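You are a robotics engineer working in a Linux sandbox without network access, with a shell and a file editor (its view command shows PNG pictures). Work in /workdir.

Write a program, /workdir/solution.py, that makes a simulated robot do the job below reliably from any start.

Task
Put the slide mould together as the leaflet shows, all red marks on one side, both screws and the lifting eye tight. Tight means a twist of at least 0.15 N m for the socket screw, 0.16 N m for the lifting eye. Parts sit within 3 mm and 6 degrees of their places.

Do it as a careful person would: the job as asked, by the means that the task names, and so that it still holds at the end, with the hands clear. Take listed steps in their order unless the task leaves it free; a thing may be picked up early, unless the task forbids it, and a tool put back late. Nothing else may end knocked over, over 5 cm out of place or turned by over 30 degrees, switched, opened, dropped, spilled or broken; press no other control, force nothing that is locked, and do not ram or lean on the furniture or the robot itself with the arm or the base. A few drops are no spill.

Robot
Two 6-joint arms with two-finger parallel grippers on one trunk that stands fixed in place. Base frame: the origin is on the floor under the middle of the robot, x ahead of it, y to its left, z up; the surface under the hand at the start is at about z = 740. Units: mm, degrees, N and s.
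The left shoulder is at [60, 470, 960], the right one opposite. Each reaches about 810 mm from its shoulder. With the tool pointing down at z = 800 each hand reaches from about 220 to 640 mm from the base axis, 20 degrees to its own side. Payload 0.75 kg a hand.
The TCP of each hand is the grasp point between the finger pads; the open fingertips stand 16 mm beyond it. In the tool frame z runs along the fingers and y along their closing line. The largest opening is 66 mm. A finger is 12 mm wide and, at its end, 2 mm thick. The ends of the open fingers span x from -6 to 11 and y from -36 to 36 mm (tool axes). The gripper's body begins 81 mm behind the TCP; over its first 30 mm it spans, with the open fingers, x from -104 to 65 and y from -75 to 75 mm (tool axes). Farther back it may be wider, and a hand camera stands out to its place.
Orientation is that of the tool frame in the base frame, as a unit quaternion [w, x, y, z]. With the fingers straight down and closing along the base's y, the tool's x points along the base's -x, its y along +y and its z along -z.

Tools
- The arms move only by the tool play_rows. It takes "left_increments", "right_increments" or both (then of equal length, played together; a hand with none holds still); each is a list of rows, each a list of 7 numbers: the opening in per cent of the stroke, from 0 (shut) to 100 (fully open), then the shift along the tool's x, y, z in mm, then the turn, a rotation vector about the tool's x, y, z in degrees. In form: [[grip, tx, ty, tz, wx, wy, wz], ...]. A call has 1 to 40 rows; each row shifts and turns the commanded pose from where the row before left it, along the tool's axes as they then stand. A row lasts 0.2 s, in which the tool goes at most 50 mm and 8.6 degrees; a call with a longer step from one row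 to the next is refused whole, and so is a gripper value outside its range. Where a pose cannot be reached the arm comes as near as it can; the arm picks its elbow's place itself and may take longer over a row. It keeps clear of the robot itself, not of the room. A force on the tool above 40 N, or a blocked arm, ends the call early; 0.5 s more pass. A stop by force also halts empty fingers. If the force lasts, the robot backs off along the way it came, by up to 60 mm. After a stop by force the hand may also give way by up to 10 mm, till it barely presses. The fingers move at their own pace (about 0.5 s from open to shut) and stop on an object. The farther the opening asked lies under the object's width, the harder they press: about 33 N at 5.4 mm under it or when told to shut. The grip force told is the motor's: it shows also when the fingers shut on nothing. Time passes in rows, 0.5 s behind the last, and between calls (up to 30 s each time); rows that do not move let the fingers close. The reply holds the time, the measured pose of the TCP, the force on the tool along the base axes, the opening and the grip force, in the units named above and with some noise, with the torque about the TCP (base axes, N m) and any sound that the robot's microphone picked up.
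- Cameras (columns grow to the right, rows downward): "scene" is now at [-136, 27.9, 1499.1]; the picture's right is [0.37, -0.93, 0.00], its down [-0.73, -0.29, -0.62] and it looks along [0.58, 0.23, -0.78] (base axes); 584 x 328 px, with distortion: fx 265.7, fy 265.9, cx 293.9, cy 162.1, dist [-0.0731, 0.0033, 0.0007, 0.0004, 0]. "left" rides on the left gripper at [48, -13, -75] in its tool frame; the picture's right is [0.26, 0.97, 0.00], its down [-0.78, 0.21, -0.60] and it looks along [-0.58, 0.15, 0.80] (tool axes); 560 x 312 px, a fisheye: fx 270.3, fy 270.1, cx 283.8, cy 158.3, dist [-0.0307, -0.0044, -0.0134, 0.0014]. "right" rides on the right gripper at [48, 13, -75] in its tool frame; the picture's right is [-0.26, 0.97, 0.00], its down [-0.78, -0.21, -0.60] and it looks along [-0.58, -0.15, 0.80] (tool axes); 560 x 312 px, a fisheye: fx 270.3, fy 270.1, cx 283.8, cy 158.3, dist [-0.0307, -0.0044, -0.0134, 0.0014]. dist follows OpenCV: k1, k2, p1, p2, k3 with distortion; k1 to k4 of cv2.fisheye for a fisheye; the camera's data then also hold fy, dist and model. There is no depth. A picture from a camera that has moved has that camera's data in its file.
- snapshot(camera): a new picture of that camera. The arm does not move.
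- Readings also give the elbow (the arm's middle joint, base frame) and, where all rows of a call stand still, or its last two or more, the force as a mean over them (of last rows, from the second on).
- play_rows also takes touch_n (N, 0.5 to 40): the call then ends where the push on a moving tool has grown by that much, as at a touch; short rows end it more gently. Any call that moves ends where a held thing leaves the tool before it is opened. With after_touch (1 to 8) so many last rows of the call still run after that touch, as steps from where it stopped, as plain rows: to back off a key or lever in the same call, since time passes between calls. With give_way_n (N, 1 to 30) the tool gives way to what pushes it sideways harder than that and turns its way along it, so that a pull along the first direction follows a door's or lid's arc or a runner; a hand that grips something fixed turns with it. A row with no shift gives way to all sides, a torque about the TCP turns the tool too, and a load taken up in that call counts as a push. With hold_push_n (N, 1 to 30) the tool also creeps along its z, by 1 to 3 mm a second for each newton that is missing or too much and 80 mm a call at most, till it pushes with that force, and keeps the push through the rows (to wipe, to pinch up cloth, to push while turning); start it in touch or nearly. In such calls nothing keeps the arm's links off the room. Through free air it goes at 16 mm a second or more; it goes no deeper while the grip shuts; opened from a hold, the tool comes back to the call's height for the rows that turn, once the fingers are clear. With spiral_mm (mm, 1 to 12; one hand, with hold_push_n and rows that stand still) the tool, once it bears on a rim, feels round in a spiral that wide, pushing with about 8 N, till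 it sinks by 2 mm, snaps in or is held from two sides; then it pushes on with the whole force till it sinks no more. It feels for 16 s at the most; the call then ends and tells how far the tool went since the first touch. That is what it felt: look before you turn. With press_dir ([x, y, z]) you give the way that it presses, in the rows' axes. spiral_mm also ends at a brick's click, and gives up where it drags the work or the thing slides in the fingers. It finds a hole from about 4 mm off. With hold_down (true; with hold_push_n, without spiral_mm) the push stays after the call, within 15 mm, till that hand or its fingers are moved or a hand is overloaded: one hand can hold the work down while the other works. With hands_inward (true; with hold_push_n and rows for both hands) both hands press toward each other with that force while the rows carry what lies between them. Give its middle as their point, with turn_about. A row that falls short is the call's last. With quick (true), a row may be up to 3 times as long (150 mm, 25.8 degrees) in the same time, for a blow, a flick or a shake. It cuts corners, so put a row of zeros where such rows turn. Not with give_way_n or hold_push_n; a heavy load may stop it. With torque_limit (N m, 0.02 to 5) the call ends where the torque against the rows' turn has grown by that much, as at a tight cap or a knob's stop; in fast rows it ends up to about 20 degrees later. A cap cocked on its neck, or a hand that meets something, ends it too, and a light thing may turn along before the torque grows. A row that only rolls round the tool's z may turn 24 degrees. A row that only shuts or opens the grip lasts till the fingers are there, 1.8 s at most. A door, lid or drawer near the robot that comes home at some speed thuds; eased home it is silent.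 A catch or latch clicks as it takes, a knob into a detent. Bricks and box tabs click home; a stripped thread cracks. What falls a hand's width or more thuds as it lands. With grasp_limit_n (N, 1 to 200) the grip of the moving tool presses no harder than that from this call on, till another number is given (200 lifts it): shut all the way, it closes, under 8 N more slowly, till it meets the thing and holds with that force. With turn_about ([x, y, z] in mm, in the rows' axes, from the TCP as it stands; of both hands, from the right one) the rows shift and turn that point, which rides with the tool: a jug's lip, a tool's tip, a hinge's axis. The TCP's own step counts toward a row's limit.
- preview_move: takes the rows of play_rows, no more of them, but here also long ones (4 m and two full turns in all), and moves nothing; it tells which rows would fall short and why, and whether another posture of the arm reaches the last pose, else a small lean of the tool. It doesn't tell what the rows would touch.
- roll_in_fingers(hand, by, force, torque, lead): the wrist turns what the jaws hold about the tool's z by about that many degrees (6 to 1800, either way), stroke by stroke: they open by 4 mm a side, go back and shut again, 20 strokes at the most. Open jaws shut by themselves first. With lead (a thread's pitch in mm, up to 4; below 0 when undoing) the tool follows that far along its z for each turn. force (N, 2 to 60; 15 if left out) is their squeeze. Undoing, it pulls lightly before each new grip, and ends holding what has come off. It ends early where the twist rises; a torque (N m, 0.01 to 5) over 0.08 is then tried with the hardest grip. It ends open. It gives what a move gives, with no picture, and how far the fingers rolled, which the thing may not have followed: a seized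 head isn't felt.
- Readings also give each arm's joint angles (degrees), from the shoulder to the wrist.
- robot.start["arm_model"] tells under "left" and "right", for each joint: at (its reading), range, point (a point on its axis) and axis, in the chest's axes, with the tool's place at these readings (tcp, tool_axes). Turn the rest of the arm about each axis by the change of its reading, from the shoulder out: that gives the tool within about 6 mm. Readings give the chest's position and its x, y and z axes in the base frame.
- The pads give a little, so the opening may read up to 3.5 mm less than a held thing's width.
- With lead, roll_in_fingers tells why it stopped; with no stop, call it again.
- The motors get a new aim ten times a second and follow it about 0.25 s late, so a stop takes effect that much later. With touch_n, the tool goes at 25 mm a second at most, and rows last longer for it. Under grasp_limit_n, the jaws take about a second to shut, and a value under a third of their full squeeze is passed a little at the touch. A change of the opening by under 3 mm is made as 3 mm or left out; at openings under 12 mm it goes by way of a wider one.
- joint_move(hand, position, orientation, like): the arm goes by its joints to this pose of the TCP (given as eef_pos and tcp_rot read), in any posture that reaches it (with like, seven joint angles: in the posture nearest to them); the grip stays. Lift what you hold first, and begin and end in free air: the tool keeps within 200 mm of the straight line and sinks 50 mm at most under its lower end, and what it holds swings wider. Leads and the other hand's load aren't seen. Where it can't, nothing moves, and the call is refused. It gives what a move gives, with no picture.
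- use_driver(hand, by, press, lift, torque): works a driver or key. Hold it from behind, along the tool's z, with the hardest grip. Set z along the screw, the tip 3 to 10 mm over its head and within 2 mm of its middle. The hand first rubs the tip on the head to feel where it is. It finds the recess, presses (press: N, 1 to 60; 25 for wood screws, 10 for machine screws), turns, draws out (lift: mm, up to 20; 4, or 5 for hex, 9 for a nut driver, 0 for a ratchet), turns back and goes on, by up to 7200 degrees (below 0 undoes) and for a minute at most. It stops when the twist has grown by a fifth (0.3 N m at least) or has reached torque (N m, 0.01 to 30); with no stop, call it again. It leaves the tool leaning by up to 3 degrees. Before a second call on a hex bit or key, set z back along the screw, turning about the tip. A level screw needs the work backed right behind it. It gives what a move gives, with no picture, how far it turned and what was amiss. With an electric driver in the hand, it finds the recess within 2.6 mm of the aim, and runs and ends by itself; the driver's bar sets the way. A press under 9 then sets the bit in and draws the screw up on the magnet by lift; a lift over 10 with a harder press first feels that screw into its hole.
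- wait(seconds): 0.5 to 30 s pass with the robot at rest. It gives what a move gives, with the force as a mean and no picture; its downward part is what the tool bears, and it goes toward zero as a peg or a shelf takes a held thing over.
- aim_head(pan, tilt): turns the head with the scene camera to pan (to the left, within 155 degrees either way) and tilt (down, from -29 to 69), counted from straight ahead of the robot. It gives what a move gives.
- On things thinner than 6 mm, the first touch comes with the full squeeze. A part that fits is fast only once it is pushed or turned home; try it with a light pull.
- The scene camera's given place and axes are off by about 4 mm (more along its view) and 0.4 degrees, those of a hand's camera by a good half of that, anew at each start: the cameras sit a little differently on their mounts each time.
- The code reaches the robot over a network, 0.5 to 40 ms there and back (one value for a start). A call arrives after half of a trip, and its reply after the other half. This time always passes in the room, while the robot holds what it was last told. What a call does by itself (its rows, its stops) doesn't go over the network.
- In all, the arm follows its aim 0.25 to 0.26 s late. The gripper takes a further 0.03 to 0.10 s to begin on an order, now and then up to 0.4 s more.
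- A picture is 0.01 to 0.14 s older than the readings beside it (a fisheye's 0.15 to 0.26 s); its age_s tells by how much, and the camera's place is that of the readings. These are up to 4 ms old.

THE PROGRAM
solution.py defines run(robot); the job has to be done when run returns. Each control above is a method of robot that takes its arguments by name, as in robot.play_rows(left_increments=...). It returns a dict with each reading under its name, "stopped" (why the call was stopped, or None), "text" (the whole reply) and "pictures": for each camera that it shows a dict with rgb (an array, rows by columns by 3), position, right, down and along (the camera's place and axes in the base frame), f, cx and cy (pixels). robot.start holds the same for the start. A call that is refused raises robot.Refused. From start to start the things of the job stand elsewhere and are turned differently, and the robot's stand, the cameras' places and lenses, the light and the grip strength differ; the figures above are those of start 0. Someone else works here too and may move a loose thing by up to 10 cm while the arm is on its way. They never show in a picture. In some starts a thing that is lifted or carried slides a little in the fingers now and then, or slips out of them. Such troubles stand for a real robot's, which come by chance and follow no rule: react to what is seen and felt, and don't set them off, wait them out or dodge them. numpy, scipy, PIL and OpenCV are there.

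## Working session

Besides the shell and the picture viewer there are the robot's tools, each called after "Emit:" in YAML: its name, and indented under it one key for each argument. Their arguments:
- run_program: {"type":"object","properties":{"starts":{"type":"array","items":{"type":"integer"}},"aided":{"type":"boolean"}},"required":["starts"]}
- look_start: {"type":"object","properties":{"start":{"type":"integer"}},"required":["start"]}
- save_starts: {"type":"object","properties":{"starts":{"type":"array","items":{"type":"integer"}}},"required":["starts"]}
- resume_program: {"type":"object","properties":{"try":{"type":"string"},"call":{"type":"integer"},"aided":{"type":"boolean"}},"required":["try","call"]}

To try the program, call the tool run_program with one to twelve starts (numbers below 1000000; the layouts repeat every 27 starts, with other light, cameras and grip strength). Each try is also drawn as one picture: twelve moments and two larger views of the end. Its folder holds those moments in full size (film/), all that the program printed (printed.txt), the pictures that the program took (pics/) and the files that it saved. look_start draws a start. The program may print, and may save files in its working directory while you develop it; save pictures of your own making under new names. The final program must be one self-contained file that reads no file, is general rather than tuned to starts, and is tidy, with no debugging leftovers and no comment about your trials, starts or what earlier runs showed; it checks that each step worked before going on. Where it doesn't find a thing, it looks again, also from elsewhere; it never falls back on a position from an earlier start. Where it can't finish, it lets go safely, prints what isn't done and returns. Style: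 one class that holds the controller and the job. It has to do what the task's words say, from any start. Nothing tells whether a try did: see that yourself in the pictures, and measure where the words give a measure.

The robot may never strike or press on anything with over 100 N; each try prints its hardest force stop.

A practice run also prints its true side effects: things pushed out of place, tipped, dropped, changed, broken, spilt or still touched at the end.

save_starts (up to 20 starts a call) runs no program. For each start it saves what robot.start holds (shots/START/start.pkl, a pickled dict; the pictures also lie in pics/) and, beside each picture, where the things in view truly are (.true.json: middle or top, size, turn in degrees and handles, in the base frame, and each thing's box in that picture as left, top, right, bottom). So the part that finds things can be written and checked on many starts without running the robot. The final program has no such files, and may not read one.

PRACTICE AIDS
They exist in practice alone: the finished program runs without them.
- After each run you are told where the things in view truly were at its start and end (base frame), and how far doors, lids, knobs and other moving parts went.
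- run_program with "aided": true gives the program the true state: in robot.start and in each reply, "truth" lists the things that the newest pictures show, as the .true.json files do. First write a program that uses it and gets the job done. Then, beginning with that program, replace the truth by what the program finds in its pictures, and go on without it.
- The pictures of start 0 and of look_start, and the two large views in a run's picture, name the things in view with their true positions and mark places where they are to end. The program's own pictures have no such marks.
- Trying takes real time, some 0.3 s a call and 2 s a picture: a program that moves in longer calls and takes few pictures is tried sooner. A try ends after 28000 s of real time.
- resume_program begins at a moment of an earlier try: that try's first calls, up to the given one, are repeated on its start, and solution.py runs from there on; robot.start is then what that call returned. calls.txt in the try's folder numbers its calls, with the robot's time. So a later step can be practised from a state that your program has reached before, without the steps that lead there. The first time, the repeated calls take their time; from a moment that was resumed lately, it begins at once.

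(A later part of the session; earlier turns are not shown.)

```bash
cd /workdir; sed -n 1,330p src/f_job.py
```

```text
# ---------------------------------------------------------------- the job

TABLE_AREA = (170, 760, -440, 660)
NUDGE = 125.0
TRIES = 12
PITCH = 1.25
TWIST = 0.24
HOLD_STARTS = [(0, 0, 0, 4), (0, 0, 0, 9), (7, 0, 0, 6), (-7, 0, 0, 6), (0, 0, 5, 4), (0, 0, -5, 4), (0, 5, 0, 6),
               (0, -5, 0, 6), (0, 0, 11, 4), (0, 0, -10, 4), (15, 0, 0, 6), (-15, 0, 0, 6), (26, 0, 0, 6), (-26, 0, 0, 6)]
RUB = [(-2, -1.5), (-5, -3), (-5, -1), (-5, 1), (-5, 3), (-2, 3), (2, 3), (5, 3), (5, 1), (5, -1), (5, -3), (2, -1.5), (0, 0)]
SURVEY = {'left': [('base', 0, 0), ('base', 0, -70), ('base', 0, 70), ('top plate', 0, 0), ('cavity plate', -15, 0),
                   ('top plate', 15, 60)],
          'right': [('rack', 0, 0), ('rack', 0, 70), ('rack', -15, -70), ('core', -10, 0), ('base', 20, 0),
                    ('base', 20, 60)]}


def new_thing(name, on=None, place=None):
    """It stands at place on another thing, or on the table; pose is None while it is held or lost.

    A lost part was last at the point last, and may have dropped into one of its homes."""
    return Record(name=name, kind=KINDS[name], shape=SHAPES[name], pose=None, on=on, place=place, seat=None, last=None,
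                  homes=[], tried=[], turned=0.0, stuck=False, done=False)


def square(point, half):
    return point[0] - half, point[0] + half, point[1] - half, point[1] + half


def coloured(view, kind, pose):
    """Tells whether a picture lacks grey where a yellow or red part would be."""
    grey = sample(view, view.colours['grey'], carry(pose, kind.marks[0][0][2])[None]).mean()
    return kind.colour not in ('yellow', 'red') or grey < 0.6


def middle_of(thing, pose=None):
    return carry(thing.pose if pose is None else pose, thing.kind.middle)


class MouldJob:
    """Works the robot's arms and cameras, and puts the slide mould together with them."""

    def __init__(self, robot):
        self.robot, self.now = robot, robot.start
        self.arms = [new_arm('left', 1), new_arm('right', -1)]
        self.things = [new_thing(name) for name in ('base', 'top plate', 'cavity plate', 'core', 'rack', 'insert', 'bush', 'eye')]
        self.base, self.rack = self.thing('base'), self.thing('rack')
        self.things += [new_thing(name, self.rack, frame(place)) for name, place in RACKED]
        self.wall = np.zeros((len(MAP_X), len(MAP_Y)))
        self.offside = self.clutter = self.wall > 0
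        self.scene, self.calibrated = None, False

    # ------------------------------------------------------------ readings and moves

    def call(self, tool, **options):
        reply = getattr(self.robot, tool)(**options)
        if 'time_s' in reply:
            self.now = reply
        self.record(tool, options, reply)  #D
        return reply

    def reading(self, arm, name):
        return self.now[f'{arm.name}_{name}']

    def told_pose(self, arm):
        return pose_of(self.reading(arm, 'eef_pos'), self.reading(arm, 'tcp_rot'))

    def joints(self, arm):
        """The joint angles as read; the tool's pose tells them more finely than their own readings."""
        joints, spare = solve(arm.told, self.told_pose(arm))
        return joints if spare > 0.5 else np.delete(self.reading(arm, 'joint angles'), 2)

    def tool(self, arm):
        """Where the tool truly is."""
        return pose_at(arm, self.joints(arm) + arm.zeros)

    def sync(self, arm):
        """Sets the command, which is no longer known after a stop, to a pose at which the arm stays where it is."""
        joints = self.joints(arm)
        aim = joints - (lag_terms(arm, joints, np.zeros(6)) * arm.lag).sum(1)
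        pose = pose_at(arm.told, aim)
        try:
            self.call('joint_move', hand=arm.name, position=pose[:3, 3].tolist(), like=np.insert(aim, 2, 0).tolist(),
                      orientation=np.roll(Rotation.from_matrix(pose[:3, :3]).as_quat(), 1).tolist())
        except self.robot.Refused:
            self.log('  sync refused')  #D
            aim = joints
        arm.aim = aim

    def play(self, arm, aims=(), still=0, **options):
        """Takes the command through joint angles, then holds it for some rows. Gives why it was stopped, or None."""
        if arm.aim is None:
            self.sync(arm)
        steps = []
        poses = [pose_at(arm.told, joints) for joints in [arm.aim, *aims]]
        for start, end in zip(poses, poses[1:]):
            step = step_between(start, end)
            count = int(max(np.linalg.norm(step[:3]) / 48, np.linalg.norm(step[3:]) / 8.4)) + 1
            stages = [between(start, end, index / count) for index in range(count + 1)]
            steps += [step_between(a, b).tolist() for a, b in zip(stages, stages[1:])]
        rows = [[100 * arm.opening / STROKE, *step] for step in steps + [[0] * 6] * still]
        for first in range(0, len(rows), 40):
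            reply = self.call('play_rows', **{f'{arm.name}_increments': rows[first:first + 40]}, **options)
            stop = reply['stopped'] or ('out of reach' if 'out of reach' in reply['text'] else None)
            if stop or 'spiral_mm' in options:
                for other in self.arms:
                    other.aim = None
                self.sync(arm)
                if arm.part and 'left the tool' in str(stop):
                    self.miss(arm)
                return stop
        arm.aim = [arm.aim, *aims][-1]
        return None

    def glide(self, arm, path, free=True, **options):
        """Takes the arm through true joint angles, ahead of its lag. In free air it learns that lag, and must get there."""
        if arm.aim is None:
            self.sync(arm)
        here = self.joints(arm)
        if arm.load and arm.load.mass > 0.5:
            path = spare_shoulder(arm, here + arm.zeros, path)
        lag, run, aims = here - arm.aim, np.zeros(6), []
        for joints in path - arm.zeros:
            change = joints - here
            run = np.where(change * run >= 0, run + change, change)
            expected = (lag_terms(arm, joints, np.sign(change)) * arm.lag).sum(1)
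            lag = lag + (expected - lag) * (1 - np.exp(-np.abs(change) / 0.2))
            aims.append(joints - lag)
            here = joints
        arm.parked = False
        stop = self.play(arm, aims, **options)
        self.note_lag(arm, here, run, free and not stop)  #D
        if free and stop:
            raise RuntimeError(f'the {arm.name} arm did not get there: {stop}')
        if free:
            learn_lag(arm, here, run, self.joints(arm) - arm.aim)
        return stop

    def line(self, arm, pose, step=15, **options):
        return self.glide(arm, joint_path(arm, straight(arm, self.tool(arm), pose, step)), **options)

    def rise(self, arm, height):
        """Goes straight up, slowly at first."""
        start = self.tool(arm)
        self.line(arm, raised(start, 10), 4, free=False)
        self.line(arm, raised(start, height), 8)

    def travel(self, arm, pose):
        """Takes the tool to a pose, over all that stands in its way, with the other arm parked."""
        for other in self.arms:
            if other is not arm:
                self.park(other)
        self.glide(arm, way_to(arm, self.room(), self.tool(arm), pose))

    def park(self, arm):
        if not arm.parked:
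            self.glide(arm, way_to(arm, self.room(), self.tool(arm), arm.park))
            arm.parked = True

    def grip(self, arm, opening):
        """Moves the fingers, and gives the opening that they come to."""
        arm.opening = opening
        for _ in range(3):
            if not self.play(arm, still=3):
                break
        return self.reading(arm, 'opening')

    def seek(self, arm, force):
        """Feels for a hole in a spiral, pressing straight down."""
        down = -self.told_pose(arm)[2, :3]
        self.play(arm, still=10, hold_push_n=force, spiral_mm=4, press_dir=down.tolist())

    # ------------------------------------------------------------ what stands where

    def thing(self, name):
        return next(thing for thing in self.things if thing.name == name)

    def riders(self, thing):
        return [other for other in self.things if other.on is thing]

    def standing(self, but=None):
        """The things whose places are known, leaving out one and what it carries."""
        return [thing for thing in self.things
                if thing.pose is not None and (but is None or (thing is not but and thing.on is not but))]

    def room(self, but=None):
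        return new_room(self.standing(but), self.wall, self.clutter)

    def settle(self, thing, pose):
        """Notes where a thing is, and with it all that it carries. None: its place isn't known."""
        if pose is not None and thing.kind.large and thing.on is None:
            pose = flat(*pose[:2, 3], TABLE, yaw_of(pose))
        thing.pose = pose
        for rider in self.riders(thing):
            rider.pose = None if pose is None else pose @ rider.place

    def lodge(self, part, home):
        """Notes that a part stands at a place on another thing."""
        part.on, part.place, part.seat = home.on, home.place, home.seat
        self.settle(part, home.on.pose @ home.place)

    def uproot(self, thing):
        """Notes that a thing is no longer where it was."""
        thing.last = thing.pose[:3, 3]
        thing.homes = [Record(on=thing.on, place=thing.place, seat=thing.seat)] if thing.on else []
        thing.on = thing.seat = None
        self.settle(thing, None)

    def miss(self, arm):
        """Notes that the held part has gone."""
        part, arm.part, arm.load = arm.part, None, None
        part.last = carry(self.tool(arm), arm.hold[:3, 3])
        raise RuntimeError(f'the {part.name} slipped out of the fingers')

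    # ------------------------------------------------------------ looking

    def look(self, arm):
        """A picture from a hand's camera. The first ones tell, by the fingers, how the camera is mounted."""
        self.call('wait', seconds=0.5)
        view = new_view(self.call('snapshot', camera=arm.name)['pictures'][arm.name])
        arm.opening_read = self.reading(arm, 'opening')
        if len(arm.mounts) < 6 and not arm.part:
            told = view.pose = inverse(self.told_pose(arm)) @ view.pose
            fingers = new_body(finger_shape(arm.opening_read), np.eye(4))
            found = fit(view, [fingers], told, (2, 2, 3.5, 0.25, 0.25, 0.25), 6)
            arm.mounts.append((found.score, step_between(found.pose, told)))
            best = max(score for score, _ in arm.mounts)
            arm.mount = moved(told, np.median([step for score, step in arm.mounts if score > best - 0.08], 0))
            self.log('mount', arm.name, found.score, arm.mounts[-1][1])  #D
        arm.view = view
        self.note_view(arm, view)  #D
        return aimed(arm, self.tool(arm), arm.opening_read)

    def look_at(self, arms, tools_of, bodies):
        """Looks at some bodies from the first safe pose, among those offered for each arm, that shows them well."""
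        room, offers = self.room(), []
        for arm in arms:
            points = bulk(arm)
            for rank, tool in enumerate(tools_of(arm)):
                tool = within_reach(arm, tool)
                cost = posture_costs(arm, tool)
                if np.isfinite(cost) and clearance(room, tool, points) > (8 if self.calibrated else 40):
                    view = aimed(arm, tool, max(arm.opening, arm.opening_read if arm.part else 0))
                    others = self.near(bodies[0].pose[:3, 3]) + [body for body in bodies if not hasattr(body, 'kind')]
                    shown = sum(len(visible(view, body, others)) for body in bodies)
                    offers.append((shown, rank + 0.3 * cost + arm.parked, arm, tool))
        if not offers:
            raise RuntimeError('there is no place from which to look')
        most = max(offer[0] for offer in offers)
        _, _, arm, tool = min((offer for offer in offers if offer[0] >= 0.7 * most), key=lambda offer: offer[1])
        self.travel(arm, tool)
        return self.look(arm)

    def look_over(self, arms, body, point, distance, rolls=(0, 80, -80)):
        """Looks at a body from well above it."""
        return self.look_at(arms, lambda arm: viewpoints(arm, point, distance, (0, -20, 20, 40, 55), rolls), [body])

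    def near(self, point, but=None):
        return [thing for thing in self.standing(but)
                if np.linalg.norm(thing.pose[:2, 3] - point[:2]) < (300 if thing.kind.large else 150)]

    def measure(self, view, thing, pose, doubt, spread=None):
        """Fits a thing, with all that it carries, to a picture, starting from a pose."""
        kind = thing.kind
        if spread is None and not kind.large:
            spread = (5, 5, 0, 0, 0, 0 if kind.round and abs(pose[2, 2]) > 0.9 else 10)
        elif spread is None and not view.fisheye:
            spread = (5, 5, 0 if self.calibrated else 5, 0, 0, 4)
        elif spread is None:
            spread = (5, 5, 1.5, 0.3, 0.3, 3) if self.calibrated else (12, 12, 12, 4, 4, 4)
        bodies = [new_body(kind.shape, pose)] + [new_body(rider.shape, pose @ rider.place) for rider in self.riders(thing)]
        origin = frame(middle_of(thing, pose))
        tinted = thing.name == 'eye' and pose[2, 2] < 0.7
        found = fit(view, bodies, origin, spread, doubt, self.near(origin[:3, 3], thing), tinted)
        found.pose = found.pose @ inverse(origin) @ pose
        return found

    def marks(self, thing, rest):
        """The colours by which a thing shows: on the rack, those of its parts; on the base, those of its highest plate."""
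        riders = self.riders(thing)
        plates = [rider for rider in riders if rider.name.endswith('plate')]
        if plates:
            plate = max(plates, key=lambda rider: rider.place[2, 3])
            return [(colour, weight, points if colour == 'any' else carry(plate.place, points))
                    for colour, weight, points in plate.kind.marks[0]]
        marks = list(thing.kind.marks[rest])
        for rider in riders if thing is self.rack else []:
            for colour, weight, points in rider.kind.marks[0]:
                points = carry(rider.place, points)
                share = {'pin': 0.05, 'washer': 0.1, 'screw': 0.2}.get(rider.name, 0.25)
                marks.append((colour, weight * share, points[points[:, 2] > 22][:10]))
        return [mark for mark in marks if len(mark[2])]

    def grounds(self, thing, area):
        """The level places within an area on which a thing may lie: the table and, for a small part, the large things."""
        grounds = [Record(on=None, floor=TABLE, area=area, others=self.standing(thing),
                          allowed=lambda places: thing.kind.large | ~self.offside[cells_of(places)])]
        large = [other for other in self.standing(thing) if other.kind.deck and not thing.kind.large]
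        tops = heights_of(large, self.wall)
        for other in large:
            floor, points = other.pose[2, 3] + other.kind.deck, carry(other.pose, other.kind.points)
            low, high = np.maximum(points.min(0)[:2], area[::2]), np.minimum(points.max(0)[:2], area[1::2])
            if (low < high).all():
                others = [body for body in self.standing(thing)
                          if body is not other and carry(body.pose, body.kind.crown)[2] > floor + 1]
                grounds.append(Record(on=other.on or other, floor=floor, area=(low[0], high[0], low[1], high[1]), others=others,
                                      allowed=lambda places: np.abs(tops[cells_of(places)] - places[..., 2]) < 1))
        return grounds

    def guesses(self, view, thing, area, count=3):
        """Where, within an area, a picture may show a thing; the likeliest first."""
        kind, found = thing.kind, []
        for index, rest in enumerate(kind.rests):
            long = np.ptp(carry(rest, kind.points)[:, :2], axis=0).max() > 50
            turns = [0] if kind.round and abs(rest[2, 2]) > 0.9 else range(0, 360, 5 if long else 15)
            pitch = 3 if kind.large else 1.25 if view.fisheye else 2
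            spots = [(*place, ground.on) for ground in self.grounds(thing, area) for place in spot(
                view, self.marks(thing, index), ground.area, turns, pitch, ground.others, count, ground.allowed, ground.floor)]
            for colour, pose, on in sorted(spots, key=lambda place: -place[0])[:count]:
                found.append(self.measure(view, thing, pose @ rest, 2.5 * pitch))
                found[-1].colour, found[-1].on = colour, on
        found.sort(key=lambda guess: -guess.score - guess.colour)
        self.note_guesses(view, thing, found)  #D
        return found

    def adopt(self, thing, guess):
        """Notes that a thing lies where a guess has it."""
        thing.on, thing.place = guess.on, guess.on and inverse(guess.on.pose) @ guess.pose
        self.settle(thing, guess.pose)

    def track(self, view, thing, widely=True):
```

```bash
cd /workdir; sed -n 331,660p src/f_job.py
```

```text
        """Tells whether a picture shows a thing at its known place or, widely, as far off as someone may have moved it."""
        found = self.measure(view, thing, thing.pose, 5)
        found.on = None
        self.note_fit('track', view, thing, found)  #D
        if found.score < thing.kind.sure + 0.15 and widely:
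            for guess in self.guesses(view, thing, square(thing.pose[:3, 3], NUDGE)):
                likely = not thing.kind.large or angle_between(guess.pose[:3, 0], thing.pose[:3, 0]) < 60
                if likely and guess.score > found.score + 0.05 and guess.colour > thing.kind.plain / 2:
                    found = guess
        if found.score > thing.kind.sure:
            self.adopt(thing, found)
        return found.score > thing.kind.sure

    def keep_up_with(self, view, arm, thing):
        """Tracks a thing in a close picture, and else in one from farther off. Tells whether the close one did."""
        if self.track(view, thing):
            return True
        if not self.track(self.look_over([arm], thing, middle_of(thing), 300), thing):
            self.uproot(thing)
            raise RuntimeError(f'the {thing.name} is not where it was')
        return False

    def sight(self, view, part):
        """Tells whether a picture shows a part on the thing that carries it, and notes just where."""
        found = self.measure(view, part, part.pose, 3, (2, 2, 0, 0, 0, 0 if part.kind.round else 6))
        self.note_fit('sight', view, part, found)  #D
        if found.score > 0.35:
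            part.pose, part.place = found.pose, inverse(part.on.pose) @ found.pose
        return found.score > 0.35

    def inspect(self, part):
        """Looks how a part lies at its noted place on the base or the rack; tells whether it is there."""
        kind, carrier, seat = part.kind, part.on, part.seat
        nominal = seat.place @ flat(0, 0, 0, yaw_of(part.place) * seat.spins) if seat else part.place
        spread = (0.7, 0.7, 4, 0, 0, 0) if kind.round else (2, 2, 4, 2, 2, 2) if kind.large else (0.7, 0.7, 4, 1, 1, 15)
        starts = [frame(height * Z) for height in (np.arange(-seat.thread, seat.entry + 5, 4.5) if seat else [0, 4])]
        starts += [frame((4 * way, 0, 3.3), turn(-2.2 * way * Y)) for way in (-1, 1) if kind.large]
        point = carry(part.pose, kind.crown)

        def offers(arm, again):
            tool = self.tool(arm)
            close = [moved(tool, (*back, 0, 0, 0)) for back in ((0, 0, 0), (0, 0, -30), (40, 0, -40), (90, 0, -60))]
            far = viewpoints(arm, point, 240 if kind.large else 180, (0, -20, 20, 40), (80, -80) if again else (0, 80, -80))
            return far if again or np.linalg.norm(tool[:3, 3] - point) > 130 else close + far

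        for again in (False, True):
            view = self.look_at(self.arms, lambda arm: offers(arm, again), [part])
            part.on = None
            under = self.measure(view, carrier, carrier.pose, 3)
            part.on = carrier
            self.note_fit('under', view, carrier, under)  #D
            pose = (under.pose if under.score > 0.45 else carrier.pose) @ nominal
            fits = [self.measure(view, part, pose @ start, 2.5, spread) for start in starts]
            found = max(fits, key=lambda found: found.score - 0.003 * abs((found.pose - pose @ inverse(nominal) @ part.place)[2, 3]))
            self.note_fit('seated', view, part, found)  #D
            self.log('  lies', step_between(pose, found.pose), coloured(view, kind, found.pose))  #D
            if found.score > kind.sure - 0.05 and coloured(view, kind, found.pose) and (found.pose - pose)[2, 3] > -9:
                part.place = nominal @ inverse(pose) @ found.pose
                self.settle(carrier, pose @ inverse(nominal))
                return True
        return False

    def weigh_up(self, view, arm):
        """Finds how the part lies in the fingers: about as it was gripped, unless it has clearly slid since."""
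        part, pivot = arm.part, frame(arm.grasp.middle)
        bare = Record(**{**vars(view), 'pose': arm.mount, 'screens': view.screens[:1]})
        spread = (2, 1, 2, 4, 5, 2) if part.kind.large else (2, 1, 2, 1, 3, 0) if part.kind.round else (2, 1, 2, 4, 4, 3)
        best = None
        for pitch, roll, slide, doubt in HOLD_STARTS:
            start = pivot @ frame(axes=turn((roll, pitch, 0))) @ inverse(pivot) @ arm.gripped @ frame(slide * Z)
            firm = (1, 1, 0.25, 1, 0.5, 1) if part.name == 'eye' else 1
            found = fit(bare, [new_body(part.shape, start)], pivot, np.multiply(spread, firm), doubt)
            if best is None or found.score > best.score + 0.04 + 0.06 * (part.name == 'eye'):
                best = Record(score=found.score, pose=found.pose @ inverse(pivot) @ start, seen=found.seen, slid=bool(best))
            if best.score > 0.7:
                break
        self.note_hold(bare, arm, best)  #D
        if best.score > part.kind.sure and sum(best.seen) >= 8:
            arm.hold = best.pose
            if best.slid or part.kind.large:
                arm.gripped = best.pose
        view.screens[1:] = [new_body(part.shape, inverse(arm.mount) @ arm.hold)]

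    # ------------------------------------------------------------ getting to know the place

    def survey(self):
        """Finds the large things, and what else is in the way, in a picture from the head."""
        for arm in self.arms:
            self.park(arm)
        view = self.scene = new_view(self.call('snapshot', camera='scene')['pictures']['scene'])
        large = [thing for thing in self.things[:5] if thing.on is None]
        if self.calibrated:
            steady = [body for thing in large if thing.pose is not None for body in [thing] + self.riders(thing)]
            found = fit(view, steady, view.pose, (6, 6, 8, 0.5, 0.5, 0.5), 12)
            view.pose = view.pose @ inverse(found.pose) @ view.pose
            self.log('scene camera', found.scores)  #D
        for thing in large:
            if thing.pose is not None and self.measure(view, thing, thing.pose, 3).score > 0.55:
                continue
            best = self.guesses(view, thing, TABLE_AREA)[0]
            if best.score > 0.45:
                self.settle(thing, best.pose)
        self.chart()

    def chart(self):
        """Notes what the head's last picture shows besides the table and the known things."""
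        self.offside, self.clutter = table_map(self.scene, self.standing())
        self.wall = back_wall(self.offside)

    def first_sight(self, view, thing):
        """Finds a large thing in a picture from a hand whose place is as yet some degrees and centimetres off."""
        best = None
        for _, pose in spot(view, self.marks(thing, 0), square(thing.pose[:3, 3], 45),
                            yaw_of(thing.pose) + np.arange(-9, 10, 3), 3, [], 2):
            ray = view.pose[:3, 3] - pose[:3, 3]
            for height in (0, -14, 14):
                found = self.measure(view, thing, shifted(pose, ray / ray[2] * height), 10)
                again = self.measure(view, thing, found.pose, 10) if found.score < 0.75 else found
                best = max([found, again] + [best] * bool(best), key=lambda guess: guess.score)
                if best.score > 0.75:
                    return best
        return best

    def calibrate_arms(self):
        """Looks at the large things from several sides with each hand, to learn where the arms truly point."""
        sightings = []
        for arm in self.arms:
            self.look(arm)
            own = []
            for name, tilt, roll in SURVEY[arm.name] + [(name, tilt - 10, roll + 35) for name, tilt, roll in SURVEY[arm.name]]:
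                thing = self.thing(name)
                if thing.pose is None or len(own) == 6:
                    continue
                tilts = tilt + np.array([0, 10, -10, 20, -20, 30, 40])
                try:
                    view = self.look_at([arm], lambda arm: viewpoints(arm, thing.pose[:3, 3], 260, tilts, [roll], 885), [thing])
                except RuntimeError:
                    continue
                found = self.first_sight(view, thing)
                self.note_fit('first', view, thing, found)  #D
                if found.score > 0.62:
                    own.append(new_sighting(arm, self.joints(arm), view, thing, found))
            if len(own) < 3:
                raise RuntimeError(f'the {arm.name} hand sees too little to find its bearings')
            sightings += own
        guesses = {thing.name: thing.pose for thing in self.standing()}
        while True:
            places, misfits = calibrate(self.arms, sightings, guesses)
            self.log('misfits', misfits)  #D
            if misfits.max() < 2.5 or len(sightings) <= 8:
                break
            sightings.pop(misfits.argmax())
        for name, pose in places.items():
            self.settle(self.thing(name), pose)
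        self.calibrated = True
        self.note_calibration()  #D

    def confirm(self, part, pose):
        """Looks closely, from two sides, at a place on the table where a part may lie; tells whether it does."""
        kind, found = part.kind, []
        for rolls in ((0, 80, -80), (-70, 70, 130, -130, 20)):
            point = middle_of(part, pose)
            try:
                view = self.look_over(self.arms, new_body(part.shape, pose), point, 250 if kind.large else 190, rolls)
            except RuntimeError:
                break
            likely = [guess for guess in self.guesses(view, part, square(point, 12 if found else 35), 4)
                      if guess.score > kind.sure + (-0.08 if found else 0.03) and guess.colour > kind.plain]
            if not likely or found and np.linalg.norm(middle_of(part, likely[0].pose) - point) > 5:
                return False
            found.append(likely[0])
            pose = likely[0].pose
        if found:
            self.adopt(part, max(found, key=lambda guess: guess.score))
        return bool(found)

    def locate(self, part, thorough=True):
        """Finds a part on the table: where it last was, from the head, and else by going over it with the hands."""
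        tried = []

        def follow(view, area, most):
            for guess in self.guesses(view, part, area, 10):
                point = middle_of(part, guess.pose)
                near = min(np.linalg.norm((point - arm.root[:3, 3])[:2]) for arm in self.arms) < 770
                fresh = all(np.linalg.norm(point - other) > 25 for other in tried)
                if most and near and fresh and guess.score + guess.colour > 0.55 and guess.colour > part.kind.plain / 2:
                    tried.append(point)
                    most -= 1
                    if self.confirm(part, guess.pose):
                        return True
            return False

        def search(point, distance):
            try:
                view = self.look_over(self.arms, new_body(SHAPES['insert'], frame(point)), point, distance)
            except RuntimeError:
                return False
            return follow(view, square(point, distance / 2), 2)

        if part.last is not None and search(np.r_[part.last[:2], TABLE], 300):
            return
        if not follow(self.scene, TABLE_AREA, 5) and thorough and not any(search(point, 340) for point in SWEEP):
            raise RuntimeError(f'the {part.name} is nowhere to be seen')

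    def find(self, thing):
        """Finds a lost thing: in a place into which it may have dropped, or else on the table."""
        for home in sorted(thing.homes, key=lambda home: np.linalg.norm(carry(home.on.pose, home.place[:3, 3]) - thing.last)):
            if np.linalg.norm((carry(home.on.pose, home.place[:3, 3]) - thing.last)[:2]) < 120:
                self.lodge(thing, home)
                if self.inspect(thing):
                    return
                thing.on = thing.seat = thing.pose = None
        self.survey()
        if thing.pose is None:
            self.locate(thing)
            self.chart()

    # ------------------------------------------------------------ taking and putting

    def meets_trunk(self, arm, tool):
        """Asks the robot whether its own body is in the way of a pose."""
        if trunk_gap(tool) > 30:
            return False
        if arm.aim is None:
            self.sync(arm)
        joints = solve(arm, tool)[0] - arm.zeros
        aim = joints - (lag_terms(arm, joints, np.sign(joints - solve(arm, raised(tool, 20))[0] + arm.zeros)) * arm.lag).sum(1)
        step = step_between(pose_at(arm.told, arm.aim), shifted(pose_at(arm.told, aim), -2 * X))
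        return "robot's body" in self.call('preview_move', **{f'{arm.name}_increments': [[100, *step]]})['text']

    def plan(self, part, seat):
        """The next hop of a part on its way to its seat."""
        kind, room = part.kind, self.room(part)
        goal = self.base.pose @ seat.place
        stations = [new_station(spins_of(part.pose) if kind.round else [part.pose], part.seat)]
        stations += stations_for(kind, part.pose, self.arms, room)
        if part.name == 'eye':
            stations += [new_station([pose], EYE_STAND) for pose in spins_of(self.base.pose @ EYE_STAND.place)]
        stations.append(new_station(spins_of(goal) if seat.spins else [goal], seat))
        routes = best_routes(kind, self.arms, room, stations)
        for route in sorted(routes, key=lambda route: route.cost + 15 * part.tried.count((route.arm.name, route.number))):
            if not self.meets_trunk(route.arm, route.start @ route.grasp.pose):
                self.note_route(part, route)  #D
                return route
        raise RuntimeError(f'there is no way to take the {part.name} to its place')

    def come_down(self, arm, part, grasp, tool):
        """Lowers the open fingers round a part, and does it again if they come to rest too far off."""
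        for _ in range(3):
            self.line(arm, raised(tool, -3.5 if grasp.floor == 0 else 0), 6, free=grasp.floor != 0)
            error = tool[:3, :3].T @ (self.tool(arm) - tool)[:3, 3]
            height = (self.tool(arm) - tool)[2, 3]
            self.log('  at grasp', error, height)  #D
            if abs(error[0]) < 2.5 and (-1.8 < height < 2.2 or part.kind.large or grasp.floor == 0 and height < 1):
                break
            self.line(arm, raised(tool, 14), 5)
        else:
            self.line(arm, tool, 5, free=False)
        if (self.tool(arm) - tool)[2, 3] > 3.5:
            raise RuntimeError(f'the fingers did not get down to the {part.name}')

    def take(self, part, route):
        """Picks a part up. Gives False if it has been moved, so that the plan no longer holds."""
        arm, grasp = route.arm, route.grasp
        spin, planned = inverse(part.pose) @ route.start, route.start @ grasp.pose
        top = carry(route.start, part.kind.points)[:, 2].max()
        clear = max(25, top - carry(planned, TIPS)[:, 2].min() + 9)
        arm.opening = grasp.opening
        backs = [(90, 0, -95), (60, 0, -130), (0, 0, -100)] if part.kind.large else [(0, 0, -HOVER), (30, 0, -HOVER - 20)]
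        offers = [moved(planned, (*back, 0, 0, 0)) for back in backs] + [raised(planned, HOVER + 25), raised(planned, 150)]
        before, view = part.pose, self.look_at([arm], lambda arm: offers, [part])
        if not self.keep_up_with(view, arm, part.on or part):
            return False
        if part.on and not self.sight(view, part) and not self.inspect(part):
            self.uproot(part)
            raise RuntimeError(f'the {part.name} is not where it was')
        pose = part.pose
        if part.kind.round and abs(before[2, 2]) > 0.9:
            spin = frame(axes=pose[:3, :3].T @ route.start[:3, :3])
        tool = pose @ spin @ grasp.pose
        if np.linalg.norm(tool[:3, 3] - planned[:3, 3]) > 12 or np.linalg.norm(step_between(planned, tool)[3:]) > 12:
            return False
        part.tried.append((arm.name, route.number))
        if np.linalg.norm((self.tool(arm) - tool)[:2, 3]) > 12:
            self.travel(arm, raised(tool, max(clear, 0.8 * (self.tool(arm) - tool)[2, 3])))
        self.line(arm, raised(tool, clear), 10)
        view = self.look(arm)
        if not self.track(view, part.on or part, widely=False) or part.on and not self.sight(view, part):
            return False
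        pose = part.pose @ spin
        self.come_down(arm, part, grasp, pose @ grasp.pose)
        width = self.grip(arm, 0)
        self.log('  shut', width, 'of', grasp.width)  #D
        if not -5 < width - grasp.width < 2.5:
            self.grip(arm, grasp.opening)
            raise RuntimeError(f'the fingers did not close on the {part.name} as they should')
        offset = carry(inverse(self.tool(arm)) @ pose @ grasp.pose, grasp.middle) - grasp.middle
        arm.hold = arm.gripped = frame(offset * (1, 0, 1)) @ inverse(grasp.held)
        arm.part, arm.route, arm.grasp = part, route, grasp
        height, on_table = max(45, part.seat.entry + 25 if part.seat else 0), part.on is None
        self.uproot(part)
        part.tried.clear()
        part.stuck, part.turned = False, 0.0
        arm.load = load_of(part.kind, arm.hold)
        if part.kind.mass > 0.5 and on_table:
            self.draw_in(arm)
        self.rise(arm, height)
        self.check_grip(arm)
        self.weigh_up(self.look(arm), arm)
        return True

    def draw_in(self, arm):
        """Slides a gripped part over the table to where the shoulder can lift it."""
        tool = self.tool(arm)
        shift = best_slide(arm, self.room(), tool)
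        self.log('  strain', strain(arm, tool, arm.load), 'slide', shift)  #D
        if shift.any():
            load, arm.load = arm.load, None
            try:
                self.line(arm, shifted(tool, shift), 6, free=False)
            finally:
                arm.load = load if arm.part else None
            self.log('  slid', (self.tool(arm) - tool)[:3, 3], strain(arm, self.tool(arm), load))  #D

    def check_grip(self, arm):
        if self.reading(arm, 'opening') < 0.4 * arm.grasp.width:
            self.miss(arm)

    def let_go(self, arm, pose, seat=None):
        """Opens the fingers on a part that has come to rest at a pose, and rises clear of it."""
```

```bash
cd /workdir; sed -n 661,970p src/f_job.py; cat dev/g_debug.py
```

```text
        part, grasp = arm.part, arm.grasp
        top = carry(pose, part.kind.points)[:, 2].max() - carry(self.tool(arm), TIPS)[:, 2].min()
        arm.part = arm.load = None
        if seat:
            self.lodge(part, Record(on=self.base, place=inverse(self.base.pose) @ pose, seat=seat))
        else:
            self.settle(part, pose)
        self.grip(arm, grasp.width + 4 if seat and seat.tight else grasp.opening)
        self.rise(arm, max(45, top + 15))

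    def set_down(self, arm, pose):
        """Puts the held part on the table."""
        tool = raised(pose @ inverse(arm.hold), arm.grasp.short)
        self.travel(arm, raised(tool, 30))
        self.check_grip(arm)
        self.line(arm, raised(tool, 12), 8)
        arm.load = None
        self.line(arm, raised(tool, 0.5 if arm.grasp.short else -1.5), 4, free=False)
        shift = (self.tool(arm) @ arm.hold - pose)[:3, 3]
        self.log('  set down', shift)  #D
        self.let_go(arm, shifted(pose, shift * (1, 1, 0)))

    def lay_down(self, arm):
        """Lowers the held part till it rests on whatever is under it, and lets go."""
        tool, arm.load = self.tool(arm), None
        height = headroom(self.room().near, tool @ arm.hold, arm.part.kind.points)
        self.line(arm, raised(tool, -height - 3), 5, free=False, touch_n=8)
        self.let_go(arm, self.tool(arm) @ arm.hold)

    def line_up(self, arm, seat, place):
        """Brings the held part just over its seat, by sight. Gives the pose that it is to come to."""
        part = arm.part
        above = raised(self.base.pose @ place @ inverse(arm.hold), seat.entry + 18)
        ahead, aside = unit(above[:3, 0] * (1, 1, 0)), unit(above[:3, 1] * (1, 1, 0))
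        steps = [100 * ahead, 110 * aside, -110 * aside, 70 * ahead + 70 * aside, 70 * ahead - 70 * aside]
        offers = [shifted(above, step + 12 * Z) for step in steps]
        if not part.name.endswith('plate'):
            offers = [above, raised(above, 15), raised(above, 35), shifted(above, 40 * ahead + 30 * Z)]
        if strain(arm, above, arm.load) > LIFTABLE - 0.5:
            lowest = max(solve(arm, raised(above, 12))[0][1], self.joints(arm)[1] + arm.zeros[1]) + 0.3
            offers = [raised(offer, height) for height in (0, 25, 50, 75) for offer in offers + [shifted(above, -110 * ahead)]]
            offers = [offer for offer in offers if solve(arm, within_reach(arm, offer))[0][1] < lowest]
        before = self.base.pose
        view = self.look_at([arm], lambda arm: offers, [self.base] + self.riders(self.base))
        self.check_grip(arm)
        self.weigh_up(view, arm)
        close = self.keep_up_with(view, arm, self.base)
        goal = self.base.pose @ place
        if not close or np.linalg.norm((self.base.pose - before)[:2, 3]) > 15:
            if not np.isfinite(grasp_costs(arm, self.room(), goal[None], arm.grasp, seat, True)[0]):
                raise RuntimeError('the base has been moved')
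            self.travel(arm, raised(goal @ inverse(arm.hold), seat.entry + 30))
            self.track(self.look(arm), self.base, widely=False)
            goal = self.base.pose @ place
        if np.linalg.norm((self.tool(arm) @ arm.hold - goal)[:2, 3]) > 12:
            self.line(arm, raised(goal @ inverse(arm.hold), seat.entry + 30), 12)
            self.line(arm, raised(goal @ inverse(arm.hold), seat.entry + 14), 8)
            self.weigh_up(self.look(arm), arm)
        return goal

    def lower(self, arm, seat, goal):
        """Lowers the held part into its seat, feeling for the way where it catches. Tells whether it got there."""
        tool, last = goal @ inverse(arm.hold), max(seat.short, arm.grasp.short)
        self.line(arm, raised(tool, max(seat.entry, last) + 3), 4)
        self.log('  over seat', step_between(goal, self.tool(arm) @ arm.hold))  #D
        depths = [depth for depth in np.arange(seat.entry - 7, last + 2, -10)] + [last]
        for depth in depths:
            final = depth == last
            if final:
                load, arm.load = arm.load, None if not last else arm.load
            self.line(arm, raised(tool, depth - (2.5 if final and not last else 0)), 3, free=False)
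            gap = (self.tool(arm) - tool)[:3, 3]
            self.log('  lowered to', depth, gap, self.reading(arm, 'ft_force'))  #D
            limit = min(depth + 3.5, seat.entry - 1.7) if final else depth + 3.5
            if final and arm.part.name == 'core':
                limit = 2.2
                if gap[2] > 1:
                    corners = [carry(goal, (x, y, -2.5)) - goal[:3, 3] for x, y in RUB]
                    self.glide(arm, joint_path(arm, [shifted(tool, corner) for corner in corners]), free=False)
            elif gap[2] > limit and seat.entry > 2:
                self.seek(arm, 8)
            gap = (self.tool(arm) - tool)[:3, 3]
            self.log('  then', gap)  #D
            if (gap[2] > limit or np.hypot(*gap[:2]) > 5) and seat.entry > 2:
                arm.load = load if final else arm.load
                return False
            if gap[2] < last + 1:
                break
            tool = shifted(tool, gap * (1, 1, 0))
        return True

    def put_in(self, arm, seat, pose):
        """Puts the held part into a seat on the base. The eye gets its first turn there, so that it stands."""
        part, place = arm.part, inverse(self.base.pose) @ pose
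        part.homes.append(Record(on=self.base, place=place, seat=seat))
        for _ in range(3):
            goal = self.line_up(arm, seat, place)
            if self.lower(arm, seat, goal):
                break
            self.rise(arm, max(15, seat.entry + 18 - (self.tool(arm) @ arm.hold - goal)[2, 3]))
        else:
            raise RuntimeError(f'the {part.name} does not go in')
        if seat.thread and part.name == 'eye':
            start = self.tool(arm)
            foot = (goal[:3, 3] + carry(start, arm.hold[:3, 3])) / 2
            self.glide(arm, first_stroke(arm, self.room(), raised(start, -2), foot), free=False)
            part.turned = -turn_of(self.tool(arm) @ inverse(start))[2] % 360
            self.log('  first stroke', part.turned, (self.tool(arm) @ arm.hold - goal)[:3, 3])  #D
            goal = goal @ flat(0, 0, 0, -part.turned)
        self.let_go(arm, goal, seat)

    # ------------------------------------------------------------ tightening, pressing and checking

    def tighten(self, part):
        """Turns a screw or the eye, which stands in its thread, stroke by stroke till it is tight."""
        seat, room, eye = part.seat, self.room(part), part.name == 'eye'
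        foot = carry(self.base.pose, seat.place[:3, 3])
        plans = [plan for plan in (strokes_at(arm, room, foot, eye) for arm in self.arms) if plan]
        if not plans:
            raise RuntimeError(f'there is no room to turn the {part.name}')
        strokes = min(plans, key=lambda plan: plan.cost)
        arm, facing_now, shift = strokes.arm, heading(part.pose[:3, 1]), np.zeros(3)
        self.log('STROKES', arm.name, strokes.cost, strokes.lean, len(strokes.poses))  #D

        def next_stroke():
            poses = [shifted(pose, shift + Z * max(0, strokes.fall - part.turned / 360 * PITCH)) for pose in strokes.poses]
            askew = [abs((heading(pose[:3, 1]) - facing_now + 90) % 180 - 90) * eye for pose in poses[:-4]]
            return poses[next((index for index, angle in enumerate(askew) if angle < 5.5), int(np.argmin(askew))):]

        arm.opening = strokes.opening + 6
        self.travel(arm, raised(next_stroke()[0], 40))
        if not self.track(self.look(arm), self.base, widely=False):
            self.keep_up_with(self.look(arm), arm, self.base)
            raise RuntimeError('the base has been moved')
        shift = (carry(self.base.pose, seat.place[:3, 3]) - foot) * (1, 1, 0)
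        self.line(arm, next_stroke()[0], 6, free=False)
        full, stops = 360 * seat.thread / PITCH, 0
        for _ in range(int(2 * full / (10 * len(strokes.poses))) + 8):
            poses = next_stroke()
            self.grip(arm, strokes.opening)
            self.glide(arm, way_back(arm, self.tool(arm), poses), free=False)
            width = self.grip(arm, 0)
            if not -4 < width - strokes.width < 3:
                raise RuntimeError(f'the fingers lost the {part.name} while turning it')
            start = self.joints(arm)
            stop = self.glide(arm, joint_path(arm, poses[1:]), free=False, torque_limit=TWIST)
            angle = sweep_of(arm, start, self.joints(arm))
            part.turned += angle
            facing_now = heading(self.tool(arm)[:3, 1])
            self.note_stroke(arm, part, part.turned, angle, width, stop, poses)  #D
            stops = stops + 1 if stop and angle < 15 else 0
            if stops == 2:
                break
        else:
            raise RuntimeError(f'the {part.name} does not get tight')
        self.grip(arm, strokes.opening)
        self.rise(arm, 45)
        part.place = seat.place @ flat(0, 0, -seat.thread, facing_now - 90 - yaw_of(self.base.pose))
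        self.settle(self.base, self.base.pose)

    def press(self, part):
        """Pushes a part down with the tips of the shut fingers. Gives how far over its seat it is felt to be then."""
        home = self.base.pose @ part.seat.place
        tools = np.array([pose @ new_grasp((0, 0, 0), 0, lean, 0, 0, depth=0).pose
                          for lean in (0, -15, 15, -30, 30) for pose in spins_of(frame(carry(home, part.kind.crown)))])
        room, offers = self.room(part), []
        for arm in self.arms:
            turns = np.array([np.linalg.norm(step_between(self.tool(arm), tool)[3:]) for tool in tools])
            costs = tool_costs(arm, room, raised_all(tools, 2), finger_points(0), 30)
            costs += turns / 60 + 8 * (1 + tools[:, 2, 2]) + 2 * arm.parked
            offers.append((costs.min(), arm, tools[costs.argmin()]))
        cost, arm, tool = min(offers, key=lambda offer: offer[0])
        height = (part.pose - home)[2, 3]
        if np.isfinite(cost):
            arm.opening = 0
            self.travel(arm, raised(tool, max(0, height) + 25))
            self.line(arm, raised(tool, max(0, height) + 10), 5)
            self.line(arm, raised(tool, -12), 3, free=False)
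            self.log('  pressed', (self.tool(arm) - tool)[:3, 3], self.reading(arm, 'ft_force'))  #D
            height = (self.tool(arm) - tool)[2, 3]
            self.line(arm, raised(tool, height + 10), 4, free=False)
            self.line(arm, raised(tool, height + 45), 10)
            arm.opening = 40
        return height

    def finish(self, part):
        """Sees to it that a part in its seat is home there and tight; else it is stuck, and has to be put in anew."""
        def height():
            if not self.inspect(part):
                self.uproot(part)
                raise RuntimeError(f'the {part.name} is not in its place')
            ends = part.kind.points if part.kind.large else [(0, 0, 0)]
            return (carry(part.place, ends) - carry(seat.place, ends))[:, 2].max() - 0.7 * part.kind.large

        seat = part.seat
        gap = height()
        if seat.thread and gap < 4:
            self.tighten(part)
            gap = height() + seat.thread
        elif gap > 2 or part.name.endswith('plug'):
            gap = self.press(part)
            gap = min(gap, height())
        part.done, part.stuck = gap < 2.5, gap > 2.5 and part.turned < 360
        if part.done:
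            part.place = seat.place @ flat(0, 0, -seat.thread, yaw_of(part.place) * seat.spins)
            self.settle(self.base, self.base.pose)
        self.note_done(part, gap)  #D

    # ------------------------------------------------------------ the whole job

    def hop(self, part, seat):
        """Takes a part one hop toward its seat; once it is seen to be home there, it is done."""
        route = next((arm.route for arm in self.arms if arm.part is part), None)
        if not route:
            for thing in [self.base] + [home.on for home in part.homes] + [part.on, part]:
                if thing and thing.pose is None:
                    self.find(thing)
            if part.seat is not seat or part.stuck:
                if part.kind.mass > 0.5:
                    self.survey()
                route = self.plan(part, seat)
                if not self.take(part, route):
                    return
        if route and route.seat:
            self.put_in(route.arm, route.seat, route.end)
        elif route:
            self.set_down(route.arm, route.end)
        if part.seat is seat:
            self.finish(part)

    def recover(self):
        """Puts down what a hand still holds, where there is room and strength for that, and lifts the hands clear."""
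        for arm in self.arms:
            if arm.part:
                self.check_grip(arm)
                kind, room = arm.part.kind, self.room()
                arm.load = load_of(kind, arm.hold)
                self.rise(arm, 20)
                tool, out = self.tool(arm), distance_from(arm.root[:3, 3])
                least = out(tool[None, :3, 3])[0] - 30 if strain(arm, tool, arm.load) > LIFTABLE + 0.3 else 0
                stations = table_stations(kind, room, kind.rests, distance_from(tool[:3, 3]))
                if carry(arm.route.start, kind.points)[:, 2].min() < TABLE + 2 and kind.large:
                    stations.append(new_station([arm.route.start], cost=4))
                offers = [(cost + station.cost, pose) for station in stations if out(station.poses[:1, :3, 3])[0] > least
                          for cost, pose in zip(grasp_costs(arm, room, station.poses, arm.grasp, None, True), station.poses)]
                cost, pose = min(offers, key=lambda offer: offer[0], default=(np.inf, None))
                if np.isfinite(cost):
                    self.set_down(arm, pose)
            elif not arm.parked:
                self.grip(arm, max(arm.opening, min(STROKE, self.reading(arm, 'opening') + 6)))
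                self.rise(arm, 50)

    def assemble(self, name, seat):
        """Brings a part of that name into its seat, by as many hops and tries as it takes."""
        def remoteness(part):
            return min(np.linalg.norm((part.pose - arm.root)[:2, 3]) for arm in self.arms) if part.pose is not None else 999

        part = min((thing for thing in self.things if thing.name == name and not thing.done), key=remoteness)
        trouble = None
        for _ in range(TRIES):
            try:
                if trouble:
                    self.recover()
                trouble = None
                self.hop(part, seat)
            except (RuntimeError, self.robot.Refused) as error:
                trouble = error
                self.log('TROUBLE', trouble)  #D
            if part.done:
                return
        raise RuntimeError(trouble or f'the {name} could not be put in its place')

    def get_ready(self):
        self.call('aim_head', pan=5, tilt=55)
        self.survey()
        self.calibrate_arms()
        self.survey()
        for name in ('insert', 'bush', 'eye'):
            self.locate(self.thing(name), thorough=False)
        self.chart()
        self.note_world()  #D

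    def leave_off(self):
        """Lets go of whatever is held, and takes both hands clear."""
        for _ in range(3):
            try:
                self.recover()
                for arm in self.arms:
                    if arm.part:
                        self.lay_down(arm)
                    self.park(arm)
                return
            except (RuntimeError, self.robot.Refused) as trouble:
                print(f'While taking the hands clear: {trouble}.')

    def run(self):
        steps = list(STEPS)
        try:
            self.get_ready()
            while steps:
                self.assemble(*steps[0])
                steps.pop(0)
            print('The mould is put together.')
        except (RuntimeError, self.robot.Refused) as trouble:
            print(f'Stopped: {trouble}. Not done: {", ".join(name for name, _ in steps)}.')
        self.leave_off()


def run(robot):
    MouldJob(robot).run()
import pickle,os,time,traceback
np.set_printoptions(precision=2,suppress=True,linewidth=200)
NAMES={'mould base':'base','tread insert':'insert','last core':'core','parts rack':'rack','guide pin':'pin','socket screw':'screw','sprue bush':'bush','lifting eye':'eye'}
DBG=Record(out=None,calls=[],truth={},T={},n=0,lags=[],views=[],summary=[],trouble=0)
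def wrap(a): return (a+180)%360-180
def _log(s,*a):
    if DBG.out is None: DBG.out=open('out.txt','w');os.makedirs('dbg',exist_ok=True)
    print('%d'%len(DBG.calls),*[('%.2f'%x if isinstance(x,(float,np.floating)) else np.array(x) if isinstance(x,list) and x and isinstance(x[0],float) else x) for x in a],file=DBG.out,flush=True)
    if a[0]=='TROUBLE':
        DBG.summary.append('%d:%s'%(len(DBG.calls),str(a[1])[:60]));DBG.trouble+=1
        pickle.dump(dict(things=[(t.name,t.pose,t.on and t.on.name,t.place) for t in s.things],wall=s.wall,clutter=s.clutter,offside=s.offside,arms=[(a.root,a.zeros) for a in s.arms]),open('dbg/state%d.pkl'%len(DBG.calls),'wb')) if 'no way' in str(a[1]) or 'no room' in str(a[1]) else 0
        if DBG.trouble>MAXTROUBLE: raise KeyboardInterrupt
def _record(s,tool,o,r):
    DBG.calls.append((tool,o,{k:v for k,v in r.items() if k not in('pictures','text')}))
    if r.get('truth'):
        DBG.T={}
        for t in r['truth']: DBG.T.setdefault(NAMES.get(t['name'],t['name']),[]).append(t)
        DBG.truth.update(DBG.T)
    ex=[l for l in r['text'].split('\n') if not l.startswith(('left_','right_','time_s','chest','head pan','taken','stops so far')) and 'allow a turn' not in l]
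    if ex: s.log('  !',' | '.join(ex).replace('; the commanded pose is now the measured one',''))
def _truth(name,p):
    L=DBG.T.get(name,[])
    if not L: return 'T?'
    t=min(L,key=lambda t:np.linalg.norm(np.array(t['centre'])-p));return t
def _cmp(thing,pose):
    c=middle_of(thing,pose) if thing.name!='eye' else carry(pose,(0,0,26));t=_truth(thing.name,c)
    if t=='T?': return t
    return 'dT %s yaw %d tilt %d foot %d(%d)'%((c-t['centre'])[:2].round(1),0 if thing.kind.round else wrap(yaw_of(pose)-t['yaw']),t['tilt'],t['foot_top_z'][0]-740,pose[2,3]-740)
def _draw(v,bodies,name,others=(),tinted=False):
    s=2;im=cv2.resize((255*(np.asarray(v.data['rgb'])/255.)**.8).astype(np.uint8),None,fx=s,fy=s,interpolation=cv2.INTER_CUBIC)
    for b in bodies:
        e=visible(v,b,list(bodies)+list(others))
        if not len(e): continue
        _,px,n=trace(v,b.pose,e);o,st=match(v.tint_slopes if tinted else v.slopes,px,n,e[:,6],.8)
        for p,oo,ss in zip(px,o,st): cv2.circle(im,tuple(np.round(((p+.5)*s-.5)*16).astype(int)),14,(0,255,0) if abs(oo)<1 and ss>.15 else (255,0,255),-1,cv2.LINE_AA,4)
    im=im[::-1,::-1] if v.fisheye else im
    cv2.imwrite('dbg/%04d_%s.jpg'%(len(DBG.calls),name.replace(' ','')),im[...,::-1],[cv2.IMWRITE_JPEG_QUALITY,88])
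def _note_fit(s,what,v,thing,f):
    s.log(' ',what,thing.name,f.score,f.seen if len(f.seen)<3 else sum(f.seen),step_between(thing.pose,f.pose) if thing.pose is not None else '',_cmp(thing,f.pose))
    _draw(v,[new_body(thing.shape,f.pose)]+[new_body(r.shape,f.pose@r.place) for r in s.riders(thing)],what+'_'+thing.name,s.near(f.pose[:3,3],thing),thing.name=='eye' and f.pose[2,3]<770)
def _note_guesses(s,v,thing,G):
    s.log('  guesses',thing.name,'hand' if v.fisheye else 'scene',' '.join('(%d,%d %d e%d c%d)'%(*middle_of(thing,g.pose)[:2],yaw_of(g.pose),g.score*100,g.colour*100) for g in G[:5]),_cmp(thing,G[0].pose) if G else '')
    if G: _draw(v,[new_body(thing.shape,g.pose) for g in G[:1]],'guess_'+thing.name,(),thing.name=='eye')
def _note_hold(s,v,arm,b):
    P=s.tool(arm)@b.pose;pv=frame(arm.grasp.middle);s.log('  hold',arm.part.name,b.score,b.seen,step_between(pv,b.pose@inverse(arm.hold)@pv),'tilt %.1f'%angle_between(P[:3,2],Z),_cmp(arm.part,P))
    _draw(v,[new_body(arm.part.shape,b.pose)],'hold_'+arm.part.name)
def _note_view(s,arm,v):
    DBG.views.append(dict(call=len(DBG.calls),arm=arm.name,data={k:x for k,x in v.data.items() if k!='rgb'},tool=s.tool(arm),mount=arm.mount.copy(),opening=arm.opening_read,part=arm.part and arm.part.name,hold=arm.hold,joints=s.joints(arm),
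        things=[(t.name,t.pose,t.on and t.on.name,t.place) for t in s.things],T=DBG.T))
def _note_lag(s,arm,q,run,free):
    if free: DBG.lags.append((arm.name,q,run,s.joints(arm)-arm.aim,s.joints(arm)-q,arm.load and (arm.load.place,arm.load.mass)))
def _note_route(s,part,r):
    G=r.start@r.grasp.pose;H=r.end@r.grasp.pose
    s.log('ROUTE t=%d'%s.now['time_s'],part.name,r.arm.name,'grasp',r.number,'cost %.1f'%r.cost,'lean %d->%d'%(angle_between(G[:3,2],-Z),angle_between(H[:3,2],-Z)),r.start[:3,3].round(),'->',r.end[:3,3].round(),'seat' if r.seat else 'table')
def _note_calibration(s):
    for a in s.arms: s.log('zeros',a.name,a.zeros,step_between(a.told.root,a.root))
def _note_world(s):
    for t in s.things[:8]:
        DBG.T=DBG.truth;s.log('world',t.name,None if t.pose is None else (t.pose[:2,3].round(),_cmp(t,t.pose)))
def _rel(s,part):
    c=middle_of(part) if part.name!='eye' else carry(part.pose,(0,0,26));t=_truth(part.name,c);B=DBG.truth.get('base')
    if t=='T?' or not B: return None
    B=flat(*B[0]['centre'][:2],TABLE,B[0]['yaw']);return carry(inverse(B),t['centre'])[:2]-carry(inverse(s.base.pose),c)[:2],t['foot_top_z'][0]-part.pose[2,3],t['tilt']
def _note_done(s,part,h):
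    r=_rel(s,part);s.log('DONE' if part.done else 'NOTHOME',part.name,h,_cmp(part,part.pose),r and r[0])
    if part.done and r and (np.linalg.norm(r[0])>3.5 or r[2]>3 or abs(r[1])>2.5): DBG.summary.append('%d:BAD %s %s'%(len(DBG.calls),part.name,r))
    if not part.done: DBG.summary.append('%d:NOTHOME %s'%(len(DBG.calls),part.name))
    if part.name==STOPAFTER and all(t.done for t in s.things if t.name==part.name): raise KeyboardInterrupt
def _note_stroke(s,arm,part,turned,angle,width,stop,poses):
    s.log('  stroke %d +%d of %d'%(turned,angle,10*len(poses)-10),'w',width,'stop' if stop else '','err',(s.tool(arm)-poses[-1])[:3,3] if not stop else '','tq',s.reading(arm,'torque'),'F',s.reading(arm,'ft_force'),'w',s.reading(arm,'opening'))
    if STROKELOOK: s.call('snapshot',camera=arm.name);t=_truth(part.name,s.tool(arm)[:3,3]);s.log('     ',t if t=='T?' else (t['centre'],t['yaw'],t['tilt'],t['foot_top_z']))
for _k,_v in list(globals().items()):
    if _k in('_log','_record') or _k.startswith('_note_'): setattr(MouldJob,_k[1:],_v)
MAXTROUBLE,STOPAFTER,STROKELOOK=5,None,True
def run(robot):
    s=MouldJob(robot);t=time.process_time()
    try: s.run()
    except KeyboardInterrupt: pass
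    except Exception: s.log(traceback.format_exc());print('CRASH',traceback.format_exc()[-300:])
    finally:
        print('t=%d cpu=%d done=%d'%(s.now['time_s'],time.process_time()-t,sum(t.done for t in s.things)),'; '.join(DBG.summary)[:700])
        pickle.dump(dict(calls=DBG.calls,views=DBG.views,lags=DBG.lags),open('log.pkl','wb'))
```

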